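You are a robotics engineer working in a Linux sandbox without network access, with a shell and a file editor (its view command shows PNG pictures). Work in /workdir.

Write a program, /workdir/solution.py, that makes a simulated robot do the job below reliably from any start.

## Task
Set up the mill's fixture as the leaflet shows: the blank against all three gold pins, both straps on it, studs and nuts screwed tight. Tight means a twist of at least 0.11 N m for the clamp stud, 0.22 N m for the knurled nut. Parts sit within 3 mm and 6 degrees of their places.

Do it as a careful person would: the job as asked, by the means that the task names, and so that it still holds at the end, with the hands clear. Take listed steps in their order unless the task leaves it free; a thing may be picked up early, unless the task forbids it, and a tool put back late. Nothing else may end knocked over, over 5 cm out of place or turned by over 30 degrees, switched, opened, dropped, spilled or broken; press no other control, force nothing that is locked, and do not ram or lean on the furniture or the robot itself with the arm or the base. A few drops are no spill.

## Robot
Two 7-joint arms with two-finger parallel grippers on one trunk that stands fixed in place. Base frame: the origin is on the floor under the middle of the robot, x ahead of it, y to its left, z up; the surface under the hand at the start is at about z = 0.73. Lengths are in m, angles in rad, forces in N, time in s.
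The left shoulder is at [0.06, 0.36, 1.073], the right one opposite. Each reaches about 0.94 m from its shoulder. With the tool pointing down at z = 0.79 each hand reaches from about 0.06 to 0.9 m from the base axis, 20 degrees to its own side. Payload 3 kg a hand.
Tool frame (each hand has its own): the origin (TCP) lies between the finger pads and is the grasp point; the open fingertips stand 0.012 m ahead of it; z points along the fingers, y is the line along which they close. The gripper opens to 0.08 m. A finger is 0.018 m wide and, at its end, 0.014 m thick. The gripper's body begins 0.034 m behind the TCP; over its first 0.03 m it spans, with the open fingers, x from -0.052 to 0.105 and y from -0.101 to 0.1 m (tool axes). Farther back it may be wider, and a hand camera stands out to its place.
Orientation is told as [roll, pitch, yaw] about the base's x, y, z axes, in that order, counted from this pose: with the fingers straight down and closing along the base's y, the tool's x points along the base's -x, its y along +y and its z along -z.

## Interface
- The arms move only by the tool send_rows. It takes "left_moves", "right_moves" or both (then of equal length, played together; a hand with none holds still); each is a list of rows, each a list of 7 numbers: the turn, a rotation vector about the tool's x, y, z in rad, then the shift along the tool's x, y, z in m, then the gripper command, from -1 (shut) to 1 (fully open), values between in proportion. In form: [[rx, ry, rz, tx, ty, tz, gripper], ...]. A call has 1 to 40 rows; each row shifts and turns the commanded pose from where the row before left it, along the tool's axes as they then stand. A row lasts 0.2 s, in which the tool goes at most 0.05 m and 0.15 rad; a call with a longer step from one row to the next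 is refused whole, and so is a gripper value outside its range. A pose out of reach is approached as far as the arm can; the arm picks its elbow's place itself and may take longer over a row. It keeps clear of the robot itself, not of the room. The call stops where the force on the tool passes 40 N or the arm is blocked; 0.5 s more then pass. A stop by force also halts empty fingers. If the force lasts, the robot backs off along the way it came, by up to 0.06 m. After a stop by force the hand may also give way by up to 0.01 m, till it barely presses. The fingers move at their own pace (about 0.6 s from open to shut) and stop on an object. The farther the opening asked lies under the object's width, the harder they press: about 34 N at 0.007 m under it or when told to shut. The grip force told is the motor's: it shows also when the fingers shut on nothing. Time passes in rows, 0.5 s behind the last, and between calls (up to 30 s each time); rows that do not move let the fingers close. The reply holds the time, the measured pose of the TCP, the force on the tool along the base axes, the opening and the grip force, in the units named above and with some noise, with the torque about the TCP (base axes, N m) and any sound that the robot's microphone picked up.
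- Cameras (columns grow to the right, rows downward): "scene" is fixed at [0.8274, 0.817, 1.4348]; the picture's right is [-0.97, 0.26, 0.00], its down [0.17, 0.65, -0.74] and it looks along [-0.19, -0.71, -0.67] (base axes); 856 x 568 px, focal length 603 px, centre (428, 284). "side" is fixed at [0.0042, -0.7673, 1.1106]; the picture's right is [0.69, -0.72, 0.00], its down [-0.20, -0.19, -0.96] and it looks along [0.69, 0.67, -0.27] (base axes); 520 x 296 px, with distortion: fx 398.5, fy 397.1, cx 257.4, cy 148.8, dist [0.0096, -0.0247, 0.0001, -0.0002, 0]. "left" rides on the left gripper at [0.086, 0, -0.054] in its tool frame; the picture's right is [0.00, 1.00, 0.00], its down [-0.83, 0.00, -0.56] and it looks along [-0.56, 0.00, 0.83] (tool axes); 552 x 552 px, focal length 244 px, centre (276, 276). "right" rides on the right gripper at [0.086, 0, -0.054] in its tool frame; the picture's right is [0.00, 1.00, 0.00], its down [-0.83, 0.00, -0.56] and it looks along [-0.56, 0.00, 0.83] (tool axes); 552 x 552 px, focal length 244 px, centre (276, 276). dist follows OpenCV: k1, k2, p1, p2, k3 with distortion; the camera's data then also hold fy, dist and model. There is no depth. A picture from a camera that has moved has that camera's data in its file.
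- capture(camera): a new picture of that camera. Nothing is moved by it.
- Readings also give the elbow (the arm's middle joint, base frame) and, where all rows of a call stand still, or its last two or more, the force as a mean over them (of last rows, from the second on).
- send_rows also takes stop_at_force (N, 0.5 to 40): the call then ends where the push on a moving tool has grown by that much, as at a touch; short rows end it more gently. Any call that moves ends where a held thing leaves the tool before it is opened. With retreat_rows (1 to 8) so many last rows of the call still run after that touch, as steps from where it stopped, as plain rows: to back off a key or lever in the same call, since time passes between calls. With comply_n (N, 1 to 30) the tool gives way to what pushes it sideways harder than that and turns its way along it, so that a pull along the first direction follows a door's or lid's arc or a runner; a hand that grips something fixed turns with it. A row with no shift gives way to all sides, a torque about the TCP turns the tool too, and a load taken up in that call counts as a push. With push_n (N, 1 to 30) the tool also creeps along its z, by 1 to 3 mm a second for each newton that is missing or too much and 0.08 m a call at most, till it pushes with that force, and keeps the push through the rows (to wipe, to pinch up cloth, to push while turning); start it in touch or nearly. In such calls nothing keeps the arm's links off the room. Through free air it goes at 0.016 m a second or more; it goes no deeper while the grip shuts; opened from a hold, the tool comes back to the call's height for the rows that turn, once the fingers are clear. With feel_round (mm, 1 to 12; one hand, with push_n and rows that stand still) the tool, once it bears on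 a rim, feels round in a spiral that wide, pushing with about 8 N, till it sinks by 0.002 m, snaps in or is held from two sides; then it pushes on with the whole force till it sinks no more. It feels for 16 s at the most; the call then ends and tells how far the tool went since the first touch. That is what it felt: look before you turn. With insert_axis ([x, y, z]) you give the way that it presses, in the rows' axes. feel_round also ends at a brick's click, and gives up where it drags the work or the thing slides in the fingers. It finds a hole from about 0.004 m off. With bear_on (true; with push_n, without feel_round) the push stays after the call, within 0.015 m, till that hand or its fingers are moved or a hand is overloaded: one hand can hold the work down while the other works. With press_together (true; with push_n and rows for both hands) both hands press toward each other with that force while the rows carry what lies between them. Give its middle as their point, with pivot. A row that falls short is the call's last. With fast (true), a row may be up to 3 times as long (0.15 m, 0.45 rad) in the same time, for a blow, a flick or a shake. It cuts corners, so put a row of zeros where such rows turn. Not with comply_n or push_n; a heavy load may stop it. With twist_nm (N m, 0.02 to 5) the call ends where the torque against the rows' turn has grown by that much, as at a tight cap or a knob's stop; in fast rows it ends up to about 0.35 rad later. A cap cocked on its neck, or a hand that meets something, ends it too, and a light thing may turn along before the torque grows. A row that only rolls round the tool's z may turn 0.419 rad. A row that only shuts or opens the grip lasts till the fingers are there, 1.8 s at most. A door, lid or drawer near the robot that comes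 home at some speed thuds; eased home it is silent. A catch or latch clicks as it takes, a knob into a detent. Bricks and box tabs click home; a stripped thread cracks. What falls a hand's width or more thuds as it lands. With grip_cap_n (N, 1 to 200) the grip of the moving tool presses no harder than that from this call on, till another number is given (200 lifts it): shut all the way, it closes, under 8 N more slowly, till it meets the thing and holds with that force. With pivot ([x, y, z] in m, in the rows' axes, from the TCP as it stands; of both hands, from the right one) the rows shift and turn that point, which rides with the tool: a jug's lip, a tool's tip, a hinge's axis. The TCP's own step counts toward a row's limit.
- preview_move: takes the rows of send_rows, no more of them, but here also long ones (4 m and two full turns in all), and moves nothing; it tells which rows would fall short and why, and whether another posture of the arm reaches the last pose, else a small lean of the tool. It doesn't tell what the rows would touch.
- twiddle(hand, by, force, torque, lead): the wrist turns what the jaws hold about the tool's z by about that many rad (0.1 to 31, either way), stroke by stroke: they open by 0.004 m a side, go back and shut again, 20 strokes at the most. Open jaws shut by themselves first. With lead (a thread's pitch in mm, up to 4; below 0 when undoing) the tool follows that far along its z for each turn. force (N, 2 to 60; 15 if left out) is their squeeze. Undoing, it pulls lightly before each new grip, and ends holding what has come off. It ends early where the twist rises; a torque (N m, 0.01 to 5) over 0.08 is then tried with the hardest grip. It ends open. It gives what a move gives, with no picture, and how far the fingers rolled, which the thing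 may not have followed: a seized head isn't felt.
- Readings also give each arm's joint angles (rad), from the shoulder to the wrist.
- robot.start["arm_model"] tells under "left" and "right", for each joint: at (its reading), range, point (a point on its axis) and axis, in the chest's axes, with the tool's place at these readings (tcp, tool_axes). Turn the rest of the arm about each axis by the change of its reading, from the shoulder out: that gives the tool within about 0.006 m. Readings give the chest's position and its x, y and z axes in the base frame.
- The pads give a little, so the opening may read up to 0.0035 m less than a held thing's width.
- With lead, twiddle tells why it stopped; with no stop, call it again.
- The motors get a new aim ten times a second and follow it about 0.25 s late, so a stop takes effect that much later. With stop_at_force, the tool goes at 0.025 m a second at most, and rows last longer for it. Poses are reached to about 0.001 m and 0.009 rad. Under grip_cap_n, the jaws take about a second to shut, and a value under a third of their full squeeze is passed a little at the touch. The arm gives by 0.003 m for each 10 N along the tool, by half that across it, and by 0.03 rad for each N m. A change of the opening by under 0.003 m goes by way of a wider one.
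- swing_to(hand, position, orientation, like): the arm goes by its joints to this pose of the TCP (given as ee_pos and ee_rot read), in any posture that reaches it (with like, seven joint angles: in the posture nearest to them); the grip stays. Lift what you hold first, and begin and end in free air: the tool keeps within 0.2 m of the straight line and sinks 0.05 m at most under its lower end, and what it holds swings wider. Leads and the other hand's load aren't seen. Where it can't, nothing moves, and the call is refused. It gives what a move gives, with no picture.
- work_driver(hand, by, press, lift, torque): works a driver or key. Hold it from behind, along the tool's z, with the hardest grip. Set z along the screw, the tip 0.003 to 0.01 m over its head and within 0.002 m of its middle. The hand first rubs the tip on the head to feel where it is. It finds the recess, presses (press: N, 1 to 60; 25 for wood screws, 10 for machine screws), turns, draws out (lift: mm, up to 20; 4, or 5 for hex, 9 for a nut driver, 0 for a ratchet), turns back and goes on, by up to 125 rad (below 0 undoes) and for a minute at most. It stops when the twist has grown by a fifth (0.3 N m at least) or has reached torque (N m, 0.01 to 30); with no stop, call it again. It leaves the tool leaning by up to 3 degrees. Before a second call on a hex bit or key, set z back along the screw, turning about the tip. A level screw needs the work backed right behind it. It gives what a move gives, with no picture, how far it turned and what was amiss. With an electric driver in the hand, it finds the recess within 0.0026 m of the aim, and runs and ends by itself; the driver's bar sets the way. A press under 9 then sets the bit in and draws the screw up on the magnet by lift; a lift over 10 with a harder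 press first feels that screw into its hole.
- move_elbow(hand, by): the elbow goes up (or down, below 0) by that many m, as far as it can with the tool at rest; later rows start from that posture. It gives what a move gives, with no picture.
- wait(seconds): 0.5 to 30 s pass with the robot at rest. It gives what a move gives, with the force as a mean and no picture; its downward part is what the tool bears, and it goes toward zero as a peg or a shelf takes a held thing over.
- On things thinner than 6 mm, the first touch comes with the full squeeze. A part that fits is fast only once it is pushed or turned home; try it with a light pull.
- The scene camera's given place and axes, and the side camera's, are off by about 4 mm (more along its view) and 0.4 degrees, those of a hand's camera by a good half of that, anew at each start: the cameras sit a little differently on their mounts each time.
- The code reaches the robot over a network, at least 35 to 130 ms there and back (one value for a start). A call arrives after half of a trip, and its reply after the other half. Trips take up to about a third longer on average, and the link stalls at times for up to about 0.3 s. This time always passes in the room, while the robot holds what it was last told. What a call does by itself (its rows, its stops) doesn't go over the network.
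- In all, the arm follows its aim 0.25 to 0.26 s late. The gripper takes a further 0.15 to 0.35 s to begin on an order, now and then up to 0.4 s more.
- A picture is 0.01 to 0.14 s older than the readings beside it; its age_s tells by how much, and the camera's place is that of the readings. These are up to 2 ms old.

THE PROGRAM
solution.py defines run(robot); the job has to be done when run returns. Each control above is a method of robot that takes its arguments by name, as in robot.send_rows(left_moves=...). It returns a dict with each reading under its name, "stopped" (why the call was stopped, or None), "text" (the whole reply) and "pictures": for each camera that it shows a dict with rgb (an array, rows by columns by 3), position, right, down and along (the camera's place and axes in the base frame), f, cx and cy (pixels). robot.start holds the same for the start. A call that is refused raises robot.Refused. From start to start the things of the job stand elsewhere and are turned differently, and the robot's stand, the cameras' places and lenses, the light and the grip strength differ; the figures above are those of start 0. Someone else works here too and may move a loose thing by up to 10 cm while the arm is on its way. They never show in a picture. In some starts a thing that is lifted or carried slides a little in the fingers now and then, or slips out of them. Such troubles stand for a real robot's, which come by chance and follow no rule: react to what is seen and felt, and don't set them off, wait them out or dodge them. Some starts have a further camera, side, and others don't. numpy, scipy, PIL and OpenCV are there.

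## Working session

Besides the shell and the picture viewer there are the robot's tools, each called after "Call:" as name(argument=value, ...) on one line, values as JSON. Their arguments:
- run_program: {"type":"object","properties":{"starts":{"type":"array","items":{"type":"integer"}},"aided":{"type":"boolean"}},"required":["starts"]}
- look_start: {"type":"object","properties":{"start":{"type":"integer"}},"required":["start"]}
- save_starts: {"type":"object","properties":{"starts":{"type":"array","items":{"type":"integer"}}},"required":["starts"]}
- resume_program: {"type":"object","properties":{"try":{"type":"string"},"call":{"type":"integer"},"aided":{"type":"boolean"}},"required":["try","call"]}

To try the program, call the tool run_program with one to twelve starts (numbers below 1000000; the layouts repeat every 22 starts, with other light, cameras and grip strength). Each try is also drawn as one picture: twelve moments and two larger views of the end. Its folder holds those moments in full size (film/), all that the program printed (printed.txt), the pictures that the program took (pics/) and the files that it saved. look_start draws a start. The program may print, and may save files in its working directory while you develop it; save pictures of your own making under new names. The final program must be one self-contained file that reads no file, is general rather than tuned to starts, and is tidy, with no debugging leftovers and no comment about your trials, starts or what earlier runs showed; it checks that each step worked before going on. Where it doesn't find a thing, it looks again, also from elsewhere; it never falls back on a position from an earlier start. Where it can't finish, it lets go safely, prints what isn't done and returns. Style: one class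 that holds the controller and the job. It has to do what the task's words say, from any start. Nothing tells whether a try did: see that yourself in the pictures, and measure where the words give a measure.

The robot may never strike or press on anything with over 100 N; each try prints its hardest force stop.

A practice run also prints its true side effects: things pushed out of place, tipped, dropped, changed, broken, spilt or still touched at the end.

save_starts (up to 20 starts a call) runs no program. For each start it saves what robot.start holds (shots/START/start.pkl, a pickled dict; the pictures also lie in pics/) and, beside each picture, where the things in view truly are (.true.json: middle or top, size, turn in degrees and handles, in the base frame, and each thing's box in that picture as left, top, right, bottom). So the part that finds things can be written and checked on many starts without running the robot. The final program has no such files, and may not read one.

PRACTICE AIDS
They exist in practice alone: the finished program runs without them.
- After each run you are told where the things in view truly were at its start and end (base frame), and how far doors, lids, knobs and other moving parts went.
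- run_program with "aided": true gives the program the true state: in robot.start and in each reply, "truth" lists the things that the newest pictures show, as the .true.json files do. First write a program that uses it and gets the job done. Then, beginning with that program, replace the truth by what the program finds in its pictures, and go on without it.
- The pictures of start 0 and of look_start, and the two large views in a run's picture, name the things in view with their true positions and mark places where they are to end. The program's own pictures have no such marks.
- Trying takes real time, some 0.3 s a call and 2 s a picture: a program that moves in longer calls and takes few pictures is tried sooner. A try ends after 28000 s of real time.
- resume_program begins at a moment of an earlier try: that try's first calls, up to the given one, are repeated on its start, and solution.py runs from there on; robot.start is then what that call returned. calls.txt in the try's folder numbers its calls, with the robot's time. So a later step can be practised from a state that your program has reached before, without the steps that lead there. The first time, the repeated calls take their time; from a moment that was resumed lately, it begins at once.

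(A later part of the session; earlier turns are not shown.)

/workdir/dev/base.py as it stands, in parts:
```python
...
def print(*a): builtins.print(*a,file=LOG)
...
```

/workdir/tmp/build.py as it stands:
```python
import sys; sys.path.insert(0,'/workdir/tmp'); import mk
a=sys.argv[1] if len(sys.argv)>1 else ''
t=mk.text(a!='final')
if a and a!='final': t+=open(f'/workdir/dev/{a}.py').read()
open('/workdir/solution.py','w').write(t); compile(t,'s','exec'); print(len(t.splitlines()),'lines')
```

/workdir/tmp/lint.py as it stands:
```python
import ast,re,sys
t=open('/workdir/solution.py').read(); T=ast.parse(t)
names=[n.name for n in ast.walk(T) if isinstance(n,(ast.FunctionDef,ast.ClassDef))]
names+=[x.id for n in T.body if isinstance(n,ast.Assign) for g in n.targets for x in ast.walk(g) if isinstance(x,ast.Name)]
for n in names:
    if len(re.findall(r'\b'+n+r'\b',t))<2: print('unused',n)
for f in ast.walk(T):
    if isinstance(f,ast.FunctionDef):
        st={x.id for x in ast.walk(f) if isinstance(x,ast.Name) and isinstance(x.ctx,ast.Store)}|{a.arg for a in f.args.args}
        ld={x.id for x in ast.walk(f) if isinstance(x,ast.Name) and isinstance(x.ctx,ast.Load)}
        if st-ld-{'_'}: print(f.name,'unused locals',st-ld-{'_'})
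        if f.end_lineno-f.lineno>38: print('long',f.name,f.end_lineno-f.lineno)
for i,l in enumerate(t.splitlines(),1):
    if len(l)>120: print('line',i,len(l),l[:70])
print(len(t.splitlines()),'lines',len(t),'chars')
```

```bash
cd /workdir/runs; awk '($1>=680 && $1<=687)||($1>=714&&$1<=721)' 033_start227/log.txt | cut -c1-5,22-260; echo; awk '($1>=679 && $1<=686)||($1>=712&&$1<=720)' 033_start35/log.txt | cut -c1-5,22-260; echo;  awk '($1>=498 && $1<=508)||($1>=548&&$1<=556)' 033_start38/log.txt | cut -c1-5,22-260
python - <<'EOF'
import glob
for f in sorted(glob.glob('033_start*/log.txt')):
    L=open(f).read().splitlines()
    for i,l in enumerate(L):
        if 'MOVE washer' in l and 'final' in l:
            seg=[]
            for x in L[i+1:i+40]:
                if 'MOVE' in x or 'SET DOWN' in x: break
                if ' touch ' in x or ' felt ' in x: seg.append(x[23:].split(']')[0].strip())
                if 'placed washer' in x: seg.append('placed z'+x.split('off')[1].split(']')[0].split()[-1])
                if 'SLID' in x or 'LOST' in x: seg.append('SLID' if 'SLID' in x else 'LOST')
            if seg: print(f[9:12],l.split()[6],l.split('26 [')[1].split(']')[0],seg)
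EOF
```

```text
 680 5 held washer edges 0.63 0.72 shift [ 0.17 -0.02  0.32] turn 0.16 w 24.80 
 683 5    .. send_rows {'stop_at_force': 8} | stopped in row 1 (left hand): the force on the tool changed by as much as was asked; the commanded pose now lies on the row's line, as far along as the tool got
 683 5 touch 12.57 [ 0.43 -0.27] [-1.4, -0.3, -0.5]
 684 5    .. send_rows {'push_n': 8, 'feel_round': 3, 'insert_axis': [0.0019999986666669337, -0.004999969166737709, 0.9999855000517084]} | the left tool went since the first touch: [-0.0004, 0.0002, -0.0004] stopped in row 2 (left hand): it san
 684 5 felt 12.07 [ 0.13 -0.07] [0.4, -1.0, 0.7]
 686 5   travel left [664.67  36.87 902.13] z [902] err [ 0.03 -0.07 -0.03] [-0.11 -0.02  0.46] [ 0.22  0.63  0.32  1.65 -0.24  0.9  -0.76]
 687 5 held washer edges -0.05 0.29 shift [1.88 0.   0.72] turn 16.80 w 24.30 SLID
 687 5 SET DOWN washer [ 550.   -150.    730.21] 0.89 0.01 0
 714 6 held washer edges 0.42 0.73 shift [ 0.36 -0.03  0.54] turn 0.10 w 24.20 
 717 6    .. send_rows {'stop_at_force': 8} | stopped in row 1 (left hand): the force on the tool changed by as much as was asked; the commanded pose now lies on the row's line, as far along as the tool got
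 717 6 touch 15.15 [ 0.65 -0.16] [0.2, 0.2, 0.6]
 718 6    .. send_rows {'push_n': 8, 'feel_round': 3, 'insert_axis': [0.004999979166692709, -0.0019999736667356835, 0.9999855000517084]} | the left tool went since the first touch: [-0.0006, 0.0009, -0.0022] stopped in row 2 (left hand): it san
 718 6 felt 10.95 [0.05 0.64] [0.1, -0.3, 0.7]
 720 6   travel left [664.75  36.56 902.55] z [903] err [ 0.65 -0.16  0.95] [ 0.22 -0.27 -0.09] [ 0.4   0.61  0.11  1.65 -0.08  0.89 -0.85]
 721 6 held washer edges 0.08 0.68 shift [-8.01  0.    3.99] turn 17.83 w 24.30 SLID
 721 6 SET DOWN washer [ 542.5  -157.5   730.21] 0.87 0.01 0

 679 0 held washer edges 0.55 0.58 shift [-0.14 -0.03 -0.02] turn 0.16 w 24.50 
 682 0    .. send_rows {'stop_at_force': 8} | stopped in row 1 (left hand): the force on the tool changed by as much as was asked; the commanded pose now lies on the row's line, as far along as the tool got
 682 0 touch 14.30 [ 0.44 -0.82] [0.1, 0.3, -0.9]
 683 0    .. send_rows {'push_n': 8, 'feel_round': 3, 'insert_axis': [0.0019999986666669337, 0.0019999946666709335, 0.9999960000053336]} | the left tool went since the first touch: [-0.0003, 0.0001, -0.0009] stopped in row 2 (left hand): it san
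 683 0 felt 11.80 [ 0.14 -0.72] [0.5, 0.5, -0.4]
 685 0   travel left [714.66 123.52 903.  ] z [903] err [ 0.24 -0.22 -0.8 ] [-0.36  0.37 -0.51] [ 0.13  0.65  0.26  1.59 -0.19  0.92 -0.6 ]
 686 0 held washer edges -0.03 0.34 shift [ 1.2  -0.    1.24] turn 17.02 w 24.40 SLID
 686 0 SET DOWN washer [ 560.   -195.    730.37] 1.08 0.01 0
 712 1 held washer edges 0.56 0.56 shift [ 0.1  -0.02  0.18] turn 0.13 w 24.40 
 715 1    .. send_rows {'stop_at_force': 8} | stopped in row 1 (left hand): the force on the tool changed by as much as was asked; the commanded pose now lies on the row's line, as far along as the tool got
 715 1 touch 15.80 [0.35 0.24] [0.4, 0.5, -0.9]
 716 1    .. send_rows {'push_n': 8, 'feel_round': 3, 'insert_axis': [-0.0, -0.0, 1.0]} | the left tool went since the first touch: [-0.0013, 0.0003, 0.0] stopped in row 2 (left hand): it sank and bears again, or is held from two sides; the com
 716 1 felt 0.19 [-0.95  0.94] [-0.5, -0.6, 0.5]
 720 1 placed washer 1 edges [ 0.73  0.11 -0.08] off [0.05 0.01 0.33] 0.00
 720 1 MOVE washer right final risk 0.27 grasp 0.07 26 [0.  0.  9.5] tilts [0. 0.] from [ 781.06 -238.69  750.38] to [715.52 -62.86 846.37] shift [0. 0. 0.]

 498 4 search block [0.74]
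 498 4 inspect block [437.5  300.   741.44] 0.05 -> 0.74 [438.49 298.87 741.44] tilt 90 strays []
 498 5 MOVE block left relay risk 5.13 grasp 2.16 42 [ 0.   11.06 27.5 ] tilts [30. 60.] from [430.44 285.04 741.44] to [437.5  252.5  730.44] shift [0. 0. 0.]
 499 5   travel left [444.28 308.81 807.5 ] z [840 836 836] err [-0.28  0.49 -0.1 ] [ 0.05 -0.23  0.12] [-2.32 -0.37  2.35  2.5   0.95  0.94 -2.87]
 500 5 hover block score 0.66 moved [-0.17 -0.12 -0.  ] 0.25
 502 5 down [-0.27 -0.35  0.1 ] [-1.1, -0.7, -0.3]
 503 5 gripped 41.70 42 [0.8, 0.4, -0.5] 40.10
 504 5 lifted 41.70 [0.5, 0.3, -1.6]
 505 5    .. send_rows {} | stopped in row 16 (left hand): the held thing left the tool; the commanded pose is now the measured one
 505 5   travel left [437.98 241.03 796.64] z [795 801 804 804 810 808] err [ 1.12 12.87 13.86] [-25.02  35.66 -19.66] [-1.31 -1.    2.    2.44  0.39  0.88 -1.67]
 506 5 elbow left [-1.96 -0.45  2.49  2.43 -0.48  0.91 -1.01]
 506 5 LOST block
 548 9   travel right [506.32 100.95 812.44] z [863 857 851 845 845 845 845 845 845] err [ 0.28 -0.45  0.16] [ 0.46  0.2  -0.14] [ 0.85  0.65 -0.06  1.85  0.07  0.65  0.98]
 549 9 hover ball score 0.59 moved [1.28 0.86 0.  ] 1.54
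 551 9 down [-0.71 -0.21  0.36] [-1.3, -0.4, 0.4]
 552 9 gripped 16.80 18 [-0.7, 0.8, 0.5] 40.10
 553 9 lifted 16.80 [0.1, 0.0, -0.9]
 554 9   travel right [560.8   50.24 843.36] z [838 838 840 852 852] err [ 0.   -0.64 -0.36] [-0.26 -0.12 -0.04] [ 0.53  0.61  0.17  1.83 -0.15  0.71 -0.44]
 555 9 held ball edges 0.24 0.36 shift [-0.29  0.01 -0.68] turn 0.25 w 16.80 
 555 9 FORCED SHIFT ball
 555 9 SET DOWN ball [455.   117.5  730.44] 0.07 0 0
 556 9    .. send_rows {} | stopped in row 18 (right hand): the held thing left the tool; the commanded pose is now the measured one
 556 9   travel right [460.42 115.9  797.65] z [852 852 852 822 798] err [-1.12 -0.   -0.35] [-0.42  0.01  0.09] [ 0.42  0.7   0.46  1.9  -0.48  0.65 -1.61]
 556 9 LOST ball
227 left  0.  0. 13. ['touch 8.73 [-0.02  0.21', 'placed z0.75']
227 left  0.  0. 13. ['touch 12.57 [ 0.43 -0.27', 'felt 12.07 [ 0.13 -0.07', 'SLID']
227 left  0.  0. 13. ['touch 15.15 [ 0.65 -0.16', 'felt 10.95 [0.05 0.64', 'SLID']
227 left  0.  0. 13. ['touch 6.44 [ 0.23 -0.22', 'placed z0.63']
26/ right  0.  0. 13. ['touch 15.96 [0.11 0.46', 'felt -0.34 [-0.19 -0.24', 'placed z0.22']
26/ right  0.  0. 13. ['touch 15.76 [0.36 0.07', 'felt -0.45 [-0.54 -0.53', 'placed z1.16']
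27/ right  0.  0. 13. ['touch 6.89 [0.63 0.35', 'placed z1.56']
27/ right  0.  0. 13. ['touch 7.89 [0.38 0.68', 'placed z0.93']
30/ left  0.  0. 13. ['touch 7.88 [-0.12 -0.06', 'placed z0.93']
30/ left  0.  0. 13. ['touch 7.15 [ 0.3  -0.13', 'placed z1.24']
308 right  0.  0. 13. ['touch 7.13 [0.72 0.33', 'placed z1.39']
308 left  0.  0. 13. ['touch 6.66 [-0.26  0.51', 'placed z0.6']
32/ left  0.  0. 13. ['touch 8.04 [-0.29 -0.44', 'placed z1.38']
32/ left  0.  0. 13. ['touch 6.60 [ 0.79 -0.43', 'placed z1.43']
33/ right  0.  0. 13. ['touch 5.90 [0.04 0.13', 'placed z0.72']
33/ right  0.  0. 13. ['touch 15.98 [0.09 0.28', 'felt -0.12 [0.09 0.28', 'placed z0.43']
35/ left  0.  0. 13. ['touch 14.30 [ 0.44 -0.82', 'felt 11.80 [ 0.14 -0.72', 'SLID']
35/ left  0.  0. 13. ['touch 15.80 [0.35 0.24', 'felt 0.19 [-0.95  0.94', 'placed z0.33']
35/ right  0.  0. 13. ['touch 15.49 [-0.19 -0.44', 'felt -0.91 [-0.29 -0.04', 'placed z0.32']
37/ left  0.  0. 13. ['touch 6.17 [-0.38 -0.38', 'placed z1.17']
37/ left  0.  0. 13. ['touch 6.22 [-0.69  0.09', 'placed z1.33']
38/ right  0.  0. 13. ['touch 6.23 [0.95 0.64', 'placed z1.08']
38/ right 0.  0.  9.5 ['LOST']
38/ right  0.  0. 13. ['touch 7.64 [0.13 1.06', 'placed z1.18']
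40/ right  0.  0. 13. ['touch 14.95 [0.57 1.36', 'felt -0.64 [ 0.77 -0.14', 'placed z0.56']
40/ right  0.  0. 13. ['touch 7.40 [-0.06  0.18', 'placed z1.08']
42/ left  0.  0. 13. ['touch 15.91 [ 0.51 -0.5', 'felt 0.51 [0.11 0.5', 'placed z-0.09']
42/ left  0.  0. 13. ['touch 15.67 [ 0.53 -0.18', 'felt 0.07 [-0.47 -0.08', 'placed z0.32']
```

```bash
cd /workdir; export OMP_NUM_THREADS=1 OPENBLAS_NUM_THREADS=1; ls dev/stress.txt 2>&1; cp -r src tmp/src_033; python tmp/build.py final; python tmp/lint.py; grep -n "#D\|dbg\|log(\|open(\|pickle\|truth" solution.py; awk 'length>120' solution.py | head; grep -n "^\s*#" solution.py; cd tmp; timeout 500 python t11.py $(seq 0 21) | cut -c1-200 | grep -c .
```

```text
ls: cannot access 'dev/stress.txt': No such file or directory
1883 lines
unused run
unused __init__
1883 lines 104481 chars
560:        yellow = np.clip(128 + 100 * np.log(rgb[..., 1] / rgb[..., 2]), 0, 255).astype(np.uint8)
625:        yellow = np.log(rgb[:, 1] / rgb[:, 2])
632:        red, yellow = np.log(r / g), np.log(g / b)
113:# The fixture's frame: x ahead, y to the left, the origin on the plate under the blank's middle.
195:# The grip that slips at the seat, the knurl's width and the height to grip it at, and the torques to try.
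201:# The leaflet's steps: the part, its place on the fixture, its yaw, and how deep it goes in or on.
209:# What is looked over before the blank, before each nut and at the end.
217:# Clearances round the hand, as (beside, above, the cost of falling short of them).
228:# Further ways to set a part down for a new grip: its rest, and a pose from which it may fall into that.
238:# The underside of the wrist and the forearm: bowls, each so far back from the wrist and so far to its left.
527:    # Cameras
1206:    # Moving
1340:    # Looking
1410:    # Finding a part again
1463:    # Taking and leaving
1647:    # Screwing and bedding
1718:    # Checking
1788:    # The job
22
/workdir/tmp/t11.py:10: RuntimeWarning: invalid value encountered in arccos
  def tilt(T): return np.degrees(np.arccos(-T[2,2]))
```

```bash
cd /workdir; sed -n '/^class FixtureJob/,/def posture/p' solution.py
```

```text
class FixtureJob:
    def __init__(self, robot):
        self.robot, self.state = robot, robot.start
        self.shoulder = {hand: np.add(robot.start["arm_model"][hand]["point"][0], robot.start["chest position"])
                         for hand in HANDS}
        self.aim = {hand: self.tool(hand) for hand in HANDS}
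        self.doubt = {hand: np.ones(2) for hand in HANDS}
        self.opening = dict.fromkeys(HANDS, 80)
        self.mount = {hand: np.eye(4) for hand in HANDS}
        self.plate, self.gains = {}, {}
        self.table, self.fixture, self.active, self.carrying = TABLE_GUESS, None, None, None
        self.bench, self.covered, self.clutter = None, None, np.zeros(GRID, np.float32)
        self.first_views = []
        self.parts = [Record(name=name, shape=shape, pose=None, origin=None, score=0, goal=None, inspected=False,
                             misses=[]) for name, shape in KINDS.items() for _ in range(shape.count)]

    # Cameras

    def make_view(self, hand, picture, width):
        view = Record(hand=hand, rgb=np.ascontiguousarray(picture["rgb"]), f=picture["f"], width=width,
                      centre=np.array([picture["cx"], picture["cy"]]) - 0.5,
                      told=frame(picture["position"],
                                 np.c_[picture["right"], picture["down"], picture["along"]]))
        self.aim_view(view)
        self.mask_hand(view)
        return view

    def aim_view(self, view):
        pose = view.told @ self.mount[view.hand]
        view.place, view.axes = pose[:3, 3], pose[:3, :3]

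    def set_mount(self, hand, mount, views):
        self.mount[hand] = mount
        for view in views:
            self.aim_view(view)

    @staticmethod
    def mask_hand(view):
        """Marks the pixels that show the gripper itself."""
        tool = view.told @ np.linalg.inv(CAMERA_MOUNT)
        view.cover = np.zeros(view.rgb.shape[:2], np.uint8)
        for bounds in hand_boxes(view.width / MM)[:8]:
            paint(view.cover, project(view, carry(tool, box(0, *bounds).points))[0], 255)
        view.cover = cv2.dilate(view.cover, np.ones((7, 7), np.uint8))

    @staticmethod
    def gold_rings(view, level):
        """The pixels of the three gold rings, in the order of PINS, or None."""
        rgb = cv2.GaussianBlur(view.rgb, (0, 0), 0.6).astype(np.float32) + 10
        yellow = np.clip(128 + 100 * np.log(rgb[..., 1] / rgb[..., 2]), 0, 255).astype(np.uint8)
        stands_out = (yellow.astype(int) - cv2.medianBlur(yellow, 41) > 18) & (view.cover == 0)
        rings = []
        for contour in cv2.findContours(stands_out.astype(np.uint8), cv2.RETR_EXTERNAL,
                                        cv2.CHAIN_APPROX_NONE)[0]:
            if 20 < len(contour) < 200:
                rim = on_level(view, contour[:, 0].astype(float), level)
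                middle = (rim.max(0) + rim.min(0)) / 2
                radii = np.linalg.norm(rim - middle, axis=1)
                if 7.5 * MM < radii.mean() < 11.5 * MM and radii.std() < 1.2 * MM:
                    rings.append(middle)
        model = np.array(PINS) @ [MM, MM * 1j]
        model -= model.mean()
        for trio in itertools.permutations(rings[:12], 3):
            seen = np.array(trio) @ [1, 1j, 0]
            seen -= seen.mean()
            likeness = np.vdot(model, seen) / np.vdot(model, model)
            if abs(abs(likeness) - 1) < 0.12 and np.abs(model * likeness - seen).max() < 2.5 * MM:
                return np.array(trio), np.angle(likeness)
        return None

    def calibrate(self, hand, views):
        """Fits the camera's mount and the plate's pose to the plate's marks; tells the misfit."""
        self.set_mount(hand, np.eye(4), views)
        found = [(view, rings) for view in views if (rings := self.gold_rings(view, self.table + PLATE_HEIGHT))]
        if len(found) < 3:
            return np.inf
        pins = np.c_[PINS, np.zeros(3)] * MM
        axes = turn(z=found[-1][1][1])
        plate = frame(found[-1][1][0].mean(0) - axes @ pins.mean(0), axes)
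        seen_rings = [(view, project(view, rings[0])[0]) for view, rings in found]
        stiffness = np.diag(np.repeat([0.1, 0.1, 0.005, 0.008], 3) ** -2.0)
        for reach in (0, 0, 0, 2.5, 2, 1.5, 1.5):
            rows = []
            for view, pixels in seen_rings if reach == 0 else [(view, None) for view in views]:
                if reach == 0:
                    points, normals = carry(plate, pins).repeat(2, 0), np.tile(np.eye(2), (3, 1))
                    gaps, weights = (pixels - project(view, points[::2])[0]).ravel(), np.full(6, 4.0)
                else:
                    points, normals, _, _ = outline(view, PLATE, plate, 2)
                    at, depth = project(view, points)
                    gaps, weights = find_edges(view, points, normals, reach)
                    weights *= (sample(view.cover, at[None], outside=255)[0] == 0) * (depth < 0.3)
                slope = slopes(view, points, normals)
                rows.append(np.c_[slope, np.cross(points - plate[:3, 3], slope), -slope @ view.axes,
                                  -np.cross(points - view.place, slope) @ view.axes, gaps, weights])
            rows, mount = np.vstack(rows), self.mount[hand]
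            pull = np.r_[np.zeros(6), -mount[:3, 3], -rotvec(mount[:3, :3])]
            step = robust_step(rows[:, :12], rows[:, 12], rows[:, 13], stiffness, pull, 0.5 if reach else 3)
            plate = frame(plate[:3, 3] + step[:3], turn(*step[3:6]) @ plate[:3, :3])
            self.set_mount(hand, mount @ frame(step[6:9], turn(*step[9:])), views)
        self.plate[hand] = frame(plate[:3, 3], turn(z=rotvec(plate[:3, :3])[2]))
        return np.median(np.abs(rows[rows[:, 13] > 0.5, 12]))

    def balance(self, hand, views):
        """Learns the camera's colour cast from the plate and its exposure from the wood."""
        spots = carry(self.plate[hand], np.mgrid[-65:66:10, -140:141:10, 0:1].reshape(3, -1).T * MM)
        greys = []
        for view in views:
            pixels = project(view, spots)[0][None]
            greys.append(sample(view.rgb, pixels)[sample(view.cover, pixels, outside=255) == 0])
        greys = np.vstack(greys) + 1.0
        greys = greys[greys.max(1) < 245]
        cast = np.median(greys / greys[:, 1:2], axis=0)
        rgb = np.vstack([view.rgb[::6, ::6][view.cover[::6, ::6] == 0] for view in views]) / cast + 3
        yellow = np.log(rgb[:, 1] / rgb[:, 2])
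        self.gains[hand] = 140 / np.median(rgb[(yellow > 0.3) & (yellow < 0.42), 1]) / cast

    def label(self, view):
        """Sorts the pixels by colour, and notes the height of what is known to hide the table."""
        rgb = cv2.GaussianBlur(view.rgb.astype(np.float32), (0, 0), 0.7)
        r, g, b = cv2.split(rgb * self.gains[view.hand].astype(np.float32) + 3)
        red, yellow = np.log(r / g), np.log(g / b)
        plain = (np.abs(red) < 0.14) & (yellow > -0.12) & (yellow < 0.22)
        glare = view.rgb[..., 1] > 235
        tests = {WOOD: (yellow > 0.27) & (yellow < 0.5) & (red < 0.32) & (g > 40),
                 GREY: (plain & (g > 58)) | glare,
                 BLACK: (plain & (g < 115)) | ((g < 50) & (red < 0.45) & (red > -0.1)),
                 GOLD: ((yellow > 0.52) & (red < 0.55) & (g > 48)) | (glare & (yellow > 0.03)),
                 BLUE: red + yellow < -0.2,
                 RED: red - 0.3 * yellow > 0.45}
        view.labels = sum(test * np.uint8(colour) for colour, test in tests.items())
        view.field = edge_field(view.rgb)
        for body in FIXTURE:
            self.hide(view, self.plate[view.hand], (body.foot, body.top))

    def hide(self, view, pose, hulls):
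        for hull in hulls:
            points = along_edges(carry(pose, hull))
            pixels, depth = project(view, points)
            if depth.max() > 0.02:
                layer = np.zeros_like(view.cover)
                paint(layer, pixels[depth > 0.02], int(max(points[:, 2].max() - self.table, 0) / MM))
                np.maximum(view.cover, layer, out=view.cover)

    def hide_parts(self, views, parts):
        for view, part in itertools.product(views, parts):
            if part.pose is not None:
                bodies = part.shape.pieces
                self.hide(view, part.pose, [body.points for body in bodies] if part.shape.faces
                          else (bodies[0].foot, bodies[0].top))

    def in_sight(self, view, points, pixels):
        return sample(view.cover, pixels, outside=255) <= np.clip((points[..., 2] - self.table) / MM + 3, 3, 250)

    def best_views(self, views, pose, shape, count):
        """The nearest views that show the part."""
        spots = pose[:3, 3] + colour_spots(shape, pose[:3, :3])
        ranked = []
        for view in views:
            pixels, depth = project(view, spots[None])
            share = self.in_sight(view, spots[None], pixels).mean()
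            if share > 0.4 and depth.min() > 0.04:
                ranked.append((np.linalg.norm(spots[0] - view.place) / share, len(ranked), view))
        return [view for _, _, view in sorted(ranked)[:count]]

    def edge_match(self, views, shape, pose, shifts=np.zeros((1, 3)), least=0.3):
        """How well the part's outline lies on edges in the pictures, for each shift of its pose."""
        total = seen = 0
        for view in views:
            points, normals, _, weights = outline(view, shape, pose, 3 if len(shifts) == 1 else 5)
            points = points + shifts[:, None]
            pixels = project(view, points)[0]
            weights = weights * self.in_sight(view, points, pixels) / weights.sum()
            doubled = np.c_[normals[:, 0] ** 2 - normals[:, 1] ** 2, 2 * normals.prod(1)] / 127
            total = total + (np.einsum("ijk,jk->ij", sample(view.field, pixels), doubled) * weights).sum(1)
            seen = seen + weights.sum(1)
        return total / np.maximum(seen, least)

    def match(self, views, shape, pose, least=0.3):
        """How well a part in this pose explains the pictures, from 0 to about 0.8, if enough of it is in sight."""
        spots = (pose[:3, 3] + colour_spots(shape, pose[:3, :3]))[None]
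        hits = seen = 0
        for view in views:
            pixels = project(view, spots)[0]
            shown = self.in_sight(view, spots, pixels)
            hits += (shown & (sample(view.labels, pixels) & shape.colour > 0)).sum()
            seen += shown.sum()
        return self.edge_match(views, shape, pose, least=least)[0] * min(1.25 * hits / seen, 1) if seen else 0.0

    def fit(self, views, shape, pose, spread, reaches=(5, 3, 2, 1.5), axes=UPRIGHT):
        """Moves a pose onto the edges; spread tells how far it may be off, along and about the axes."""
        basis = np.kron(np.eye(2), axes)
        stiffness, pull = basis @ np.diag(np.asarray(spread, float) ** -2) @ basis.T, np.zeros(6)
        for reach in reaches:
            middle, rows = carry(pose, shape.middle), []
            for view in views:
                points, normals, colours, weights = outline(view, shape, pose)
                gaps, sure = find_edges(view, points, normals, reach, colours)
                weights = weights * sure * self.in_sight(view, points[None], project(view, points[None])[0])[0]
                slope = slopes(view, points, normals)
                rows.append(np.c_[slope, np.cross(points - middle, slope), gaps, weights * 8 / len(points)])
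            rows = np.vstack(rows)
            step = robust_step(rows[:, :6], rows[:, 6], rows[:, 7], stiffness, pull, max(0.8, reach / 4))
            turned = turn(*step[3:]) @ pose[:3, :3]
            pose, pull = frame(middle + step[:3] - turned @ shape.middle, turned), pull - step
        return pose

    def track(self, views, shape, pose, axes=UPRIGHT, sink=1e-5, trust=0.04):
        """Fits a part that may have slid along two of the axes and turned about the third.

        A pose far from the given one counts only if it matches better by the trust put in that.
        """
        turns = shape.folds or abs(pose[:3, 2] @ axes[:, 2]) < 0.9
        steps = int(np.ptp(shape.points, axis=0).max() / (8 * MM)) + 2
        shifts, starts = np.mgrid[-13:14, -13:14, 0:1].reshape(3, -1).T * MM @ axes.T, []
        for angle in np.linspace(-0.3, 0.3, 2 * steps + 1) if turns else [0]:
            turned = swung(pose, carry(pose, shape.middle), angle * axes[:, 2])
            scores = self.edge_match(views, shape, turned, shifts)
            starts.append((scores.max(), shifted(turned, shifts[scores.argmax()])))
        spread = (0.002, 0.002, sink, 1e-4, 1e-4, 0.05 if turns else 1e-4)
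        near = self.fit(views, shape, pose, spread, (7, 4, 2, 1.5), axes)
        far = self.fit(views, shape, max(starts, key=lambda start: start[0])[1], spread, (3, 2, 1.5), axes)
        return far if self.edge_match(views, shape, far) > self.edge_match(views, shape, near) + trust else near

    def fit_resting(self, views, shape, pose, levels):
        """Fits a part that lies level or leans on something; tells the match and the pose."""
        free = self.fit(views, shape, pose, (0.01, 0.01, 0.006, 0.4, 0.4, 0.4), (5, 3, 2))
        slides = np.arange(-10, 11)[:, None] * MM * free[:3, np.ptp(shape.points, axis=0).argmax()]
        free = shifted(free, slides[self.edge_match(views, shape, free, slides).argmax()])
        free = self.fit(views, shape, free, (0.01, 0.01, 0.006, 0.4, 0.4, 0.4), (2, 1.5))
        level = settled(shape, free)
        clear_lean = level is None
        level = self.fit(views, shape, pose if clear_lean else level, (0.01, 0.01, 0.003, 1e-4, 1e-4, 0.4),
                         (5, 3, 2) if clear_lean else (1.5,))
        fits = [(self.match(views, shape, level, 1.3), level)]
        if clear_lean:
            fits.append((self.match(views, shape, free, 1.3) - 0.02, free))
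        score, pose = max(fits, key=lambda fit: fit[0])
        points = carry(pose, shape.points)
        foot = points[points[:, 2] < points[:, 2].min() + MM].mean(0)
        cell = self.cells(foot, AREA)[None, None]
        gaps = [z - points[:, 2].min() for z, cells in levels if sample(cells, cell)[0, 0]]
        gap = min(gaps, key=abs, default=np.inf)
        if abs(gap) > 4 * MM:
            return score - 0.15 if foot[2] > self.table else 0.0, pose
        return score, self.fit(views, shape, shifted(pose, gap * UP), (0.003, 0.003, 1e-5, 1e-4, 1e-4, 0.1), (2,))

    @staticmethod
    def level_image(view, image, z, area, outside=0):
        """A picture as it falls on the level z, over an area's cells (rows along x)."""
        corner = np.array([area[0], area[2], z]) - view.place
        lens = np.array([[view.f, 0, view.centre[0]], [0, view.f, view.centre[1]], [0, 0, 1]])
        warp = lens @ view.axes.T @ np.c_[[0, CELL, 0], [CELL, 0, 0], corner]
        size = (round((area[3] - area[2]) / CELL), round((area[1] - area[0]) / CELL))
        return cv2.warpPerspective(image, warp, size, flags=cv2.INTER_NEAREST | cv2.WARP_INVERSE_MAP,
                                   borderValue=outside)

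    def colour_shares(self, views, z, area):
        """For each colour and cell, the percentage of near views that see the colour at height z."""
        x, y = np.arange(area[0], area[1] - CELL / 2, CELL), np.arange(area[2], area[3] - CELL / 2, CELL)
        seen = np.zeros((len(x), len(y)), np.uint8)
        hits = {colour: seen.copy() for colour in (WOOD, GREY, BLACK, GOLD, BLUE, RED)}
        for view in views:
            dx, dy = (x - view.place[0]).astype(np.float32)[:, None], (y - view.place[1]).astype(np.float32)
            shown = self.level_image(view, view.cover, z, area, 255) <= min((z - self.table) / MM + 3, 250)
            shown &= dx ** 2 + dy ** 2 < (1.45 * (view.place[2] - z)) ** 2
            shown &= (dx * np.float32(view.axes[0, 2]) + dy * np.float32(view.axes[1, 2])
                      > (view.place[2] - z) * view.axes[2, 2])
            labels = self.level_image(view, view.labels, z, area) * shown
            seen += shown
            for colour, count in hits.items():
                count += (labels & colour) > 0
        return {colour: cv2.divide(count, seen, scale=100) for colour, count in hits.items()}

    @staticmethod
    def cells(points, area):
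        """The (column, row) of points in an area's grid."""
        return (points[..., 1::-1] - [area[2], area[0]]) / CELL

    def footprints(self, margin):
        """The cells under the fixture and the known parts, widened by a margin."""
        cells = np.zeros(GRID, np.uint8)
        for pose, body in self.bodies():
            paint(cells, self.cells(carry(pose, body.points), AREA), 1)
        return cv2.dilate(cells, disc(margin / CELL))

    def bodies(self, without=None):
        return [(self.fixture, body) for body in FIXTURE if self.fixture is not None] + [
            (part.pose, body) for part in self.parts if part.pose is not None and part is not without
            for body in part.shape.pieces]

    def map_table(self, views):
        """Notes the table's extent, and the cells on it that no picture shows as bare wood."""
        shares = self.colour_shares(views, self.table, AREA)
        wood = cv2.morphologyEx((shares[WOOD] > 40).astype(np.uint8), cv2.MORPH_OPEN, disc(3))
        _, patches, sizes, _ = cv2.connectedComponentsWithStats(wood)
        self.bench = np.zeros(GRID, np.uint8)
        paint(self.bench, np.argwhere(patches == 1 + sizes[1:, 4].argmax())[:, ::-1], 1)
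        self.covered = (shares[WOOD] < 15).astype(np.uint8)

    def map_clutter(self, views):
        """Bounds the height of each large unknown thing by where wood can be seen behind it."""
        unknown = cv2.morphologyEx(self.covered & self.bench, cv2.MORPH_CLOSE, disc(2))
        unknown = cv2.morphologyEx(unknown & (1 - self.footprints(0.012)), cv2.MORPH_OPEN, disc(2))
        _, things, sizes, _ = cv2.connectedComponentsWithStats(unknown)
        unknown &= sizes[things, 4] * CELL ** 2 > 0.0012
        self.clutter = np.zeros(GRID, np.float32)
        for z in self.table + np.arange(0.02, 0.27, 0.02):
            self.clutter[unknown > 0] = z
            unknown &= cv2.morphologyEx((self.colour_shares(views, z, AREA)[WOOD] == 0).astype(np.uint8),
                                        cv2.MORPH_CLOSE, disc(3))
        grey = self.colour_shares(views, self.table, AREA)[GREY]
        for thing in np.flatnonzero(sizes[1:, 4] * CELL ** 2 > 0.01) + 1:
            if grey[things == thing].mean() > 60:
                self.map_leaflet(things == thing)

    def map_leaflet(self, cells):
        """The leaflet is a card that leans back by 30 degrees from its lower edge."""
        columns = np.flatnonzero(cells.any(0))
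        edge = np.c_[cells.argmax(0)[columns], columns].astype(np.float32)
        inner = edge[len(edge) // 4:-len(edge) // 4]
        along, start = cv2.fitLine(inner, cv2.DIST_L1, 0, 0.01, 0.01).reshape(2, 2)
        back = along[::-1] * [1, -1] * np.sign(along[1])
        ends = (edge[np.abs((edge - start) @ back) < 4] - start) @ along
        if len(ends) > len(edge) / 2:
            grid = np.indices(GRID).transpose(1, 2, 0) - start
            card = (grid @ back > -1) & (grid @ along > ends.min() - 3) & (grid @ along < ends.max() + 3)
            self.clutter[cells] = 0
            self.clutter[card] = self.table + np.minimum(0.02 + 1.8 * CELL * (grid @ back)[card], 0.28)

    def supports(self, name, rest, thorough):
        """The heights at which a part may rest, each with the cells where that holds."""
        table = self.bench.copy()
        if "tray" in name:
            return [(self.table, table)]
        bulky = cv2.morphologyEx((self.covered | 1 - self.bench) & (1 - self.footprints(0.01)),
                                 cv2.MORPH_OPEN, disc(0.05 / CELL))
        table &= 1 - bulky
        levels = [(self.table, table)]
        tops = [("base", self.fixture, FIXTURE[0]), ("plate", self.fixture, FIXTURE[2])]
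        tops += [(part.name, part.pose, part.shape.pieces[0]) for part in self.parts
                 if part.name in ("wide tray", "narrow tray", "blank", "strap") and part.pose is not None]
        for what, pose, body in tops:
            face, cells = carry(pose, body.top), np.zeros(GRID, np.uint8)
            paint(cells, self.cells(face, AREA), 1)
            if what != "plate":
                table &= 1 - cv2.erode(cells, disc(1))
            usual = "tray" in what and name not in ("blank", "strap") and (
                rest is UPRIGHT or KINDS[name].colour != GREY)
            steps = [0] if thorough or usual else []
            holed = what == "wide tray" or what == "plate" and thorough
            if holed and rest is UPRIGHT and name in SPIGOTS:
                steps.append(-SPIGOTS[name])
            if what == "narrow tray" and name == "washer":
                steps.append(8)
            levels += [(face[0, 2] + step * MM, cells) for step in steps]
        for part in self.parts if thorough else []:
            if part.name in ("nut", "washer", "block") and part.pose is not None:
                points, cells = carry(part.pose, part.shape.points), np.zeros(GRID, np.uint8)
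                paint(cells, self.cells(points, AREA), 1)
                levels.append((points[:, 2].max(), cells))
        return levels

    def candidates(self, name, views, area, rest, shares, levels):
        """Rough poses of a part that lies in the given way, as (edge match, pose), best first."""
        shape, found, near = KINDS[name], [], {}
        (j0, i0), (j1, i1) = np.round(self.cells(np.reshape(area, (2, 2)).T, AREA)).astype(int)
        turned = shape.points @ rest.T
        if "tray" in name:
            yaws = [rotvec(self.fixture[:3, :3])[2]]
        elif not shape.folds and abs(rest[2, 2]) > 0.99:
            yaws = [0.0]
        else:
            span = np.pi if shape.folds == 2 and (abs(rest[2, 2]) > 0.5 or name == "blank") else 2 * np.pi
            yaws = np.arange(0, span, min(0.35, 0.011 / np.ptp(turned, axis=0)[:2].max()))
        for z, cells in (level for level in levels if level[1][i0:i1, j0:j1].any()):
            offset = -(rest @ shape.middle) * [1, 1, 0] + UP * (z - turned[:, 2].min())
            spots = offset + colour_spots(shape, rest)
            maps = [shares(round(spot[2] / 0.004))[shape.colour] for spot in spots]
            nearby = cv2.dilate(maps[0], np.ones((2 * int(np.hypot(*spots[0, :2]) / CELL) + 3,) * 2, np.uint8))
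            rows, columns = np.nonzero(cells[i0:i1, j0:j1] & (nearby[BORDER:-BORDER, BORDER:-BORDER] > 30))
            starts = (rows + BORDER) * nearby.shape[1] + columns + BORDER
            for yaw in yaws:
                axes = turn(z=yaw)
                steps = np.round(spots @ axes.T / CELL).astype(int) @ [nearby.shape[1], 1, 0]
                share = np.mean([image.take(starts + step) for image, step in zip(maps, steps)], axis=0)
                i, j, share = rows[share > 60], columns[share > 60], share[share > 60]
                places = axes @ offset + np.c_[area[0] + i * CELL, area[2] + j * CELL, 0 * i]
                tiles = i // 24 * 1000 + j // 24
                for tile in np.unique(tiles):
                    group = np.flatnonzero(tiles == tile)
                    pose = frame(places[group].mean(0), axes @ rest)
                    if not near.get(tile):
                        near[tile] = self.best_views(views, pose, shape, 3)
                    if near[tile]:
                        scores = self.edge_match(near[tile], shape, pose, places[group] - pose[:3, 3])
                        scores *= np.minimum(share[group] / 80, 1)
                        for _ in range(2):
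                            best = places[group[scores.argmax()]]
                            found.append((scores.max(), frame(best, axes @ rest)))
                            scores[np.linalg.norm(places[group] - best, axis=1) < 0.012] = 0
        return sorted((hit for hit in found if hit[0] > 0.15), key=lambda hit: -hit[0])

    @staticmethod
    def overlap(shape, pose, other_shape, other_pose):
        """Whether either part's middle lies inside the other."""
        def inside(point, shape, pose):
            local = (point - pose[:3, 3]) @ pose[:3, :3]
            return (np.abs(local - shape.middle) < np.maximum(np.ptp(shape.points, axis=0) / 2, 0.01)).all()
        return (inside(carry(pose, shape.middle), other_shape, other_pose)
                or inside(carry(other_pose, other_shape.middle), shape, pose))

    def novelty(self, part, pose):
        """For a part that has been moved: what speaks for a pose, or against it, in the first pictures."""
        shape = part.shape
        if part.origin is None or any(other.shape is shape and other.origin is not None
                                      and self.overlap(shape, pose, shape, other.origin) for other in self.parts):
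            return 0.0
        near = self.best_views(self.first_views, pose, shape, 4)
        return 0.12 - max(self.match(near, shape, pose), 0) if near else 0.0

    def taken(self, shape, pose):
        """Whether a part in this pose would share its room with the fixture or with a known part."""
        points = carry(np.linalg.solve(self.fixture, pose), shape.points)
        points = points[points[:, 2] > min(points[:, 2].min() + 13 * MM, points[:, 2].max() - MM)]
        return (any((np.abs(points - body.points.mean(0)) < np.ptp(body.points, axis=0) / 2 - 3 * MM).all(1).any()
                    for body in FIXTURE)
                or any(part.pose is not None and part.shape.faces and self.overlap(shape, pose, part.shape, part.pose)
                       for part in self.parts))

    def refine(self, part, views, candidates, levels, count):
        """Fits the best of the rough poses; gives (score, pose) for each."""
        shape, tried, hits = part.shape, [], []
        for rough, pose in candidates:
            again = [other for other in tried if self.overlap(shape, pose, shape, other)]
            if len(again) >= 3 or self.taken(shape, pose) or rough + 2 * self.novelty(part, pose) < 0.15:
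                continue
            tried.append(pose)
            near = self.best_views(views, pose, shape, 4)
            if near:
                score, pose = self.fit_resting(near, shape, pose, levels)
                hits.append((score + self.novelty(part, pose) - 0.02 * (pose[2, 2] < 0.999), pose))
            if len(tried) >= count:
                break
        return hits

    def search(self, missing, views, area=AREA, thorough=False):
        """Looks for the parts in the pictures and notes the pose of each one found."""
        @functools.cache
        def shares(step):
            return self.colour_shares(views, step * 0.004, area + BORDER * CELL * np.array([-1, 1, -1, 1]))

        for name, shape in KINDS.items():
            wanted, hits = [part for part in missing if part.name == name], []
            if not wanted:
                continue
            hints = [(1, part.pose) for part in wanted if part.pose is not None]
            for part in wanted:
                part.pose, part.score = None, 0
            leaning = [turn(y=angle) @ rest for rest in shape.rests[:2] for angle in (0.4, -0.4)] if thorough else []
            for index, rest in enumerate(shape.rests + leaning):
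                levels = self.supports(name, rest, thorough)
                overhang = np.ptp(shape.points, axis=0).max() / 2 if index >= len(shape.rests) else 0
                around = [(z, cv2.dilate(cells, disc(overhang / CELL))) for z, cells in levels]
                candidates = hints * (index == 0) + self.candidates(name, views, area, rest, shares, around)
                hits += self.refine(wanted[0], views, candidates, levels, 3 * len(wanted) + 3 + 3 * thorough)
                chosen = []
                for score, pose in sorted(hits, key=lambda hit: -hit[0]):
                    if score > LIKELY and not self.taken(shape, pose) and not any(
                            self.overlap(shape, pose, shape, other) for _, other in chosen):
                        chosen.append((score, pose))
                weakest = chosen[len(wanted) - 1][0] if len(chosen) >= len(wanted) else 0
                if weakest > SURE + 0.15 * thorough and (not thorough or index + 1 >= len(shape.rests)):
                    break
            for part, (score, pose) in zip(wanted, chosen):
                part.pose, part.score = pose, score
                if not shape.faces:
                    self.hide_parts(views, [part])

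    def posture(self, hand, tools):
```

```bash
cd /workdir; wc -l solution.py; head -60 solution.py; ls; ls tmp | head -100
```

```text
1883 solution.py
"""Sets up the milling fixture as its leaflet shows.

The hand cameras are calibrated on the fixture's holes, and the parts are found by fitting their
outlines to several pictures. Each part is then carried to its place, by way of a free spot on the
table where one grip cannot do it, and every step is checked by touch and by sight.
Lengths are in metres; the tables of shapes are in millimetres.
"""
import contextlib
import functools
import itertools
from types import SimpleNamespace as Record

import cv2
import numpy as np
from scipy.spatial.transform import Rotation

MM = 0.001
QUARTER = np.pi / 2
UP = np.array([0.0, 0.0, 1.0])
DOWN_POSE = np.diag([-1.0, 1.0, -1.0])
HANDS = ("left", "right")
SIDE = {"left": 1, "right": -1}
WOOD, GREY, BLACK, GOLD, BLUE, RED = 1, 2, 4, 8, 16, 32


def turn(x=0.0, y=0.0, z=0.0):
    """The matrix of a rotation vector."""
    return cv2.Rodrigues(np.array([x, y, z], float))[0]


def rotvec(matrix):
    return Rotation.from_matrix(matrix).as_rotvec()


def frame(place=(0.0, 0.0, 0.0), axes=np.eye(3)):
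    pose = np.eye(4)
    pose[:3, :3], pose[:3, 3] = axes, place
    return pose


def carry(pose, points):
    """Points of a frame, told in its parent's axes."""
    return points @ pose[:3, :3].T + pose[:3, 3]


def shifted(pose, shift):
    return frame(pose[:3, 3] + shift, pose[:3, :3])


def swung(pose, point, rotation):
    """A pose turned by a rotation vector about a point."""
    return frame(point, turn(*rotation)) @ shifted(pose, -point)


def line(start, goal, step):
    """Poses that lead straight from one to another in steps that a row can make."""
    shift, rotation = (goal - start)[:3, 3], rotvec(goal[:3, :3] @ start[:3, :3].T)
    count = int(max(np.linalg.norm(shift) / step, np.linalg.norm(rotation) / 0.13)) + 1
    return [frame(start[:3, 3] + share * shift, turn(*share * rotation) @ start[:3, :3])
            for share in np.arange(1, count + 1) / count]
dev
pics
runs
shots
solution.py
src
start0
tmp
L
_m.py
a.png
b.png
ba.py
ba2.py
build.py
cal.pkl
case_025_start57.pkl
case_025_start65.pkl
case_025_start67.pkl
col.pkl
d_new.py
ds.py
e.py
ed.py
edit28.py
edit29.py
edit30.py
edit31.py
edit32.py
edit33.py
edit34.py
end028a.png
end028b.png
fails.pkl
found0.pkl
found1.pkl
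found10.pkl
found11.pkl
found12.pkl
found13.pkl
found14.pkl
found15.pkl
found16.pkl
found17.pkl
found18.pkl
found19.pkl
found2.pkl
found20.pkl
found21.pkl
found3.pkl
found4.pkl
found5.pkl
found6.pkl
found7.pkl
found8.pkl
found9.pkl
g.py
lint.py
m1.py
maps0.pkl
maps1.pkl
maps10.pkl
maps11.pkl
maps12.pkl
maps13.pkl
maps14.pkl
maps15.pkl
maps16.pkl
maps17.pkl
maps18.pkl
maps19.pkl
maps2.pkl
maps20.pkl
maps21.pkl
maps3.pkl
maps4.pkl
maps5.pkl
maps6.pkl
maps7.pkl
maps8.pkl
maps9.pkl
mem.txt
mk.py
o1.txt
o2.txt
off.py
p1.py
p2.py
p3.py
pinch_rows.pkl
rp.py
sc0.png
sc1.png
sc2.png
sc3.png
sc4.png
sc5.png
sol_028.py
src_016
src_021
src_022
src_023
src_024
src_025
src_027
src_030
src_031
src_033
```

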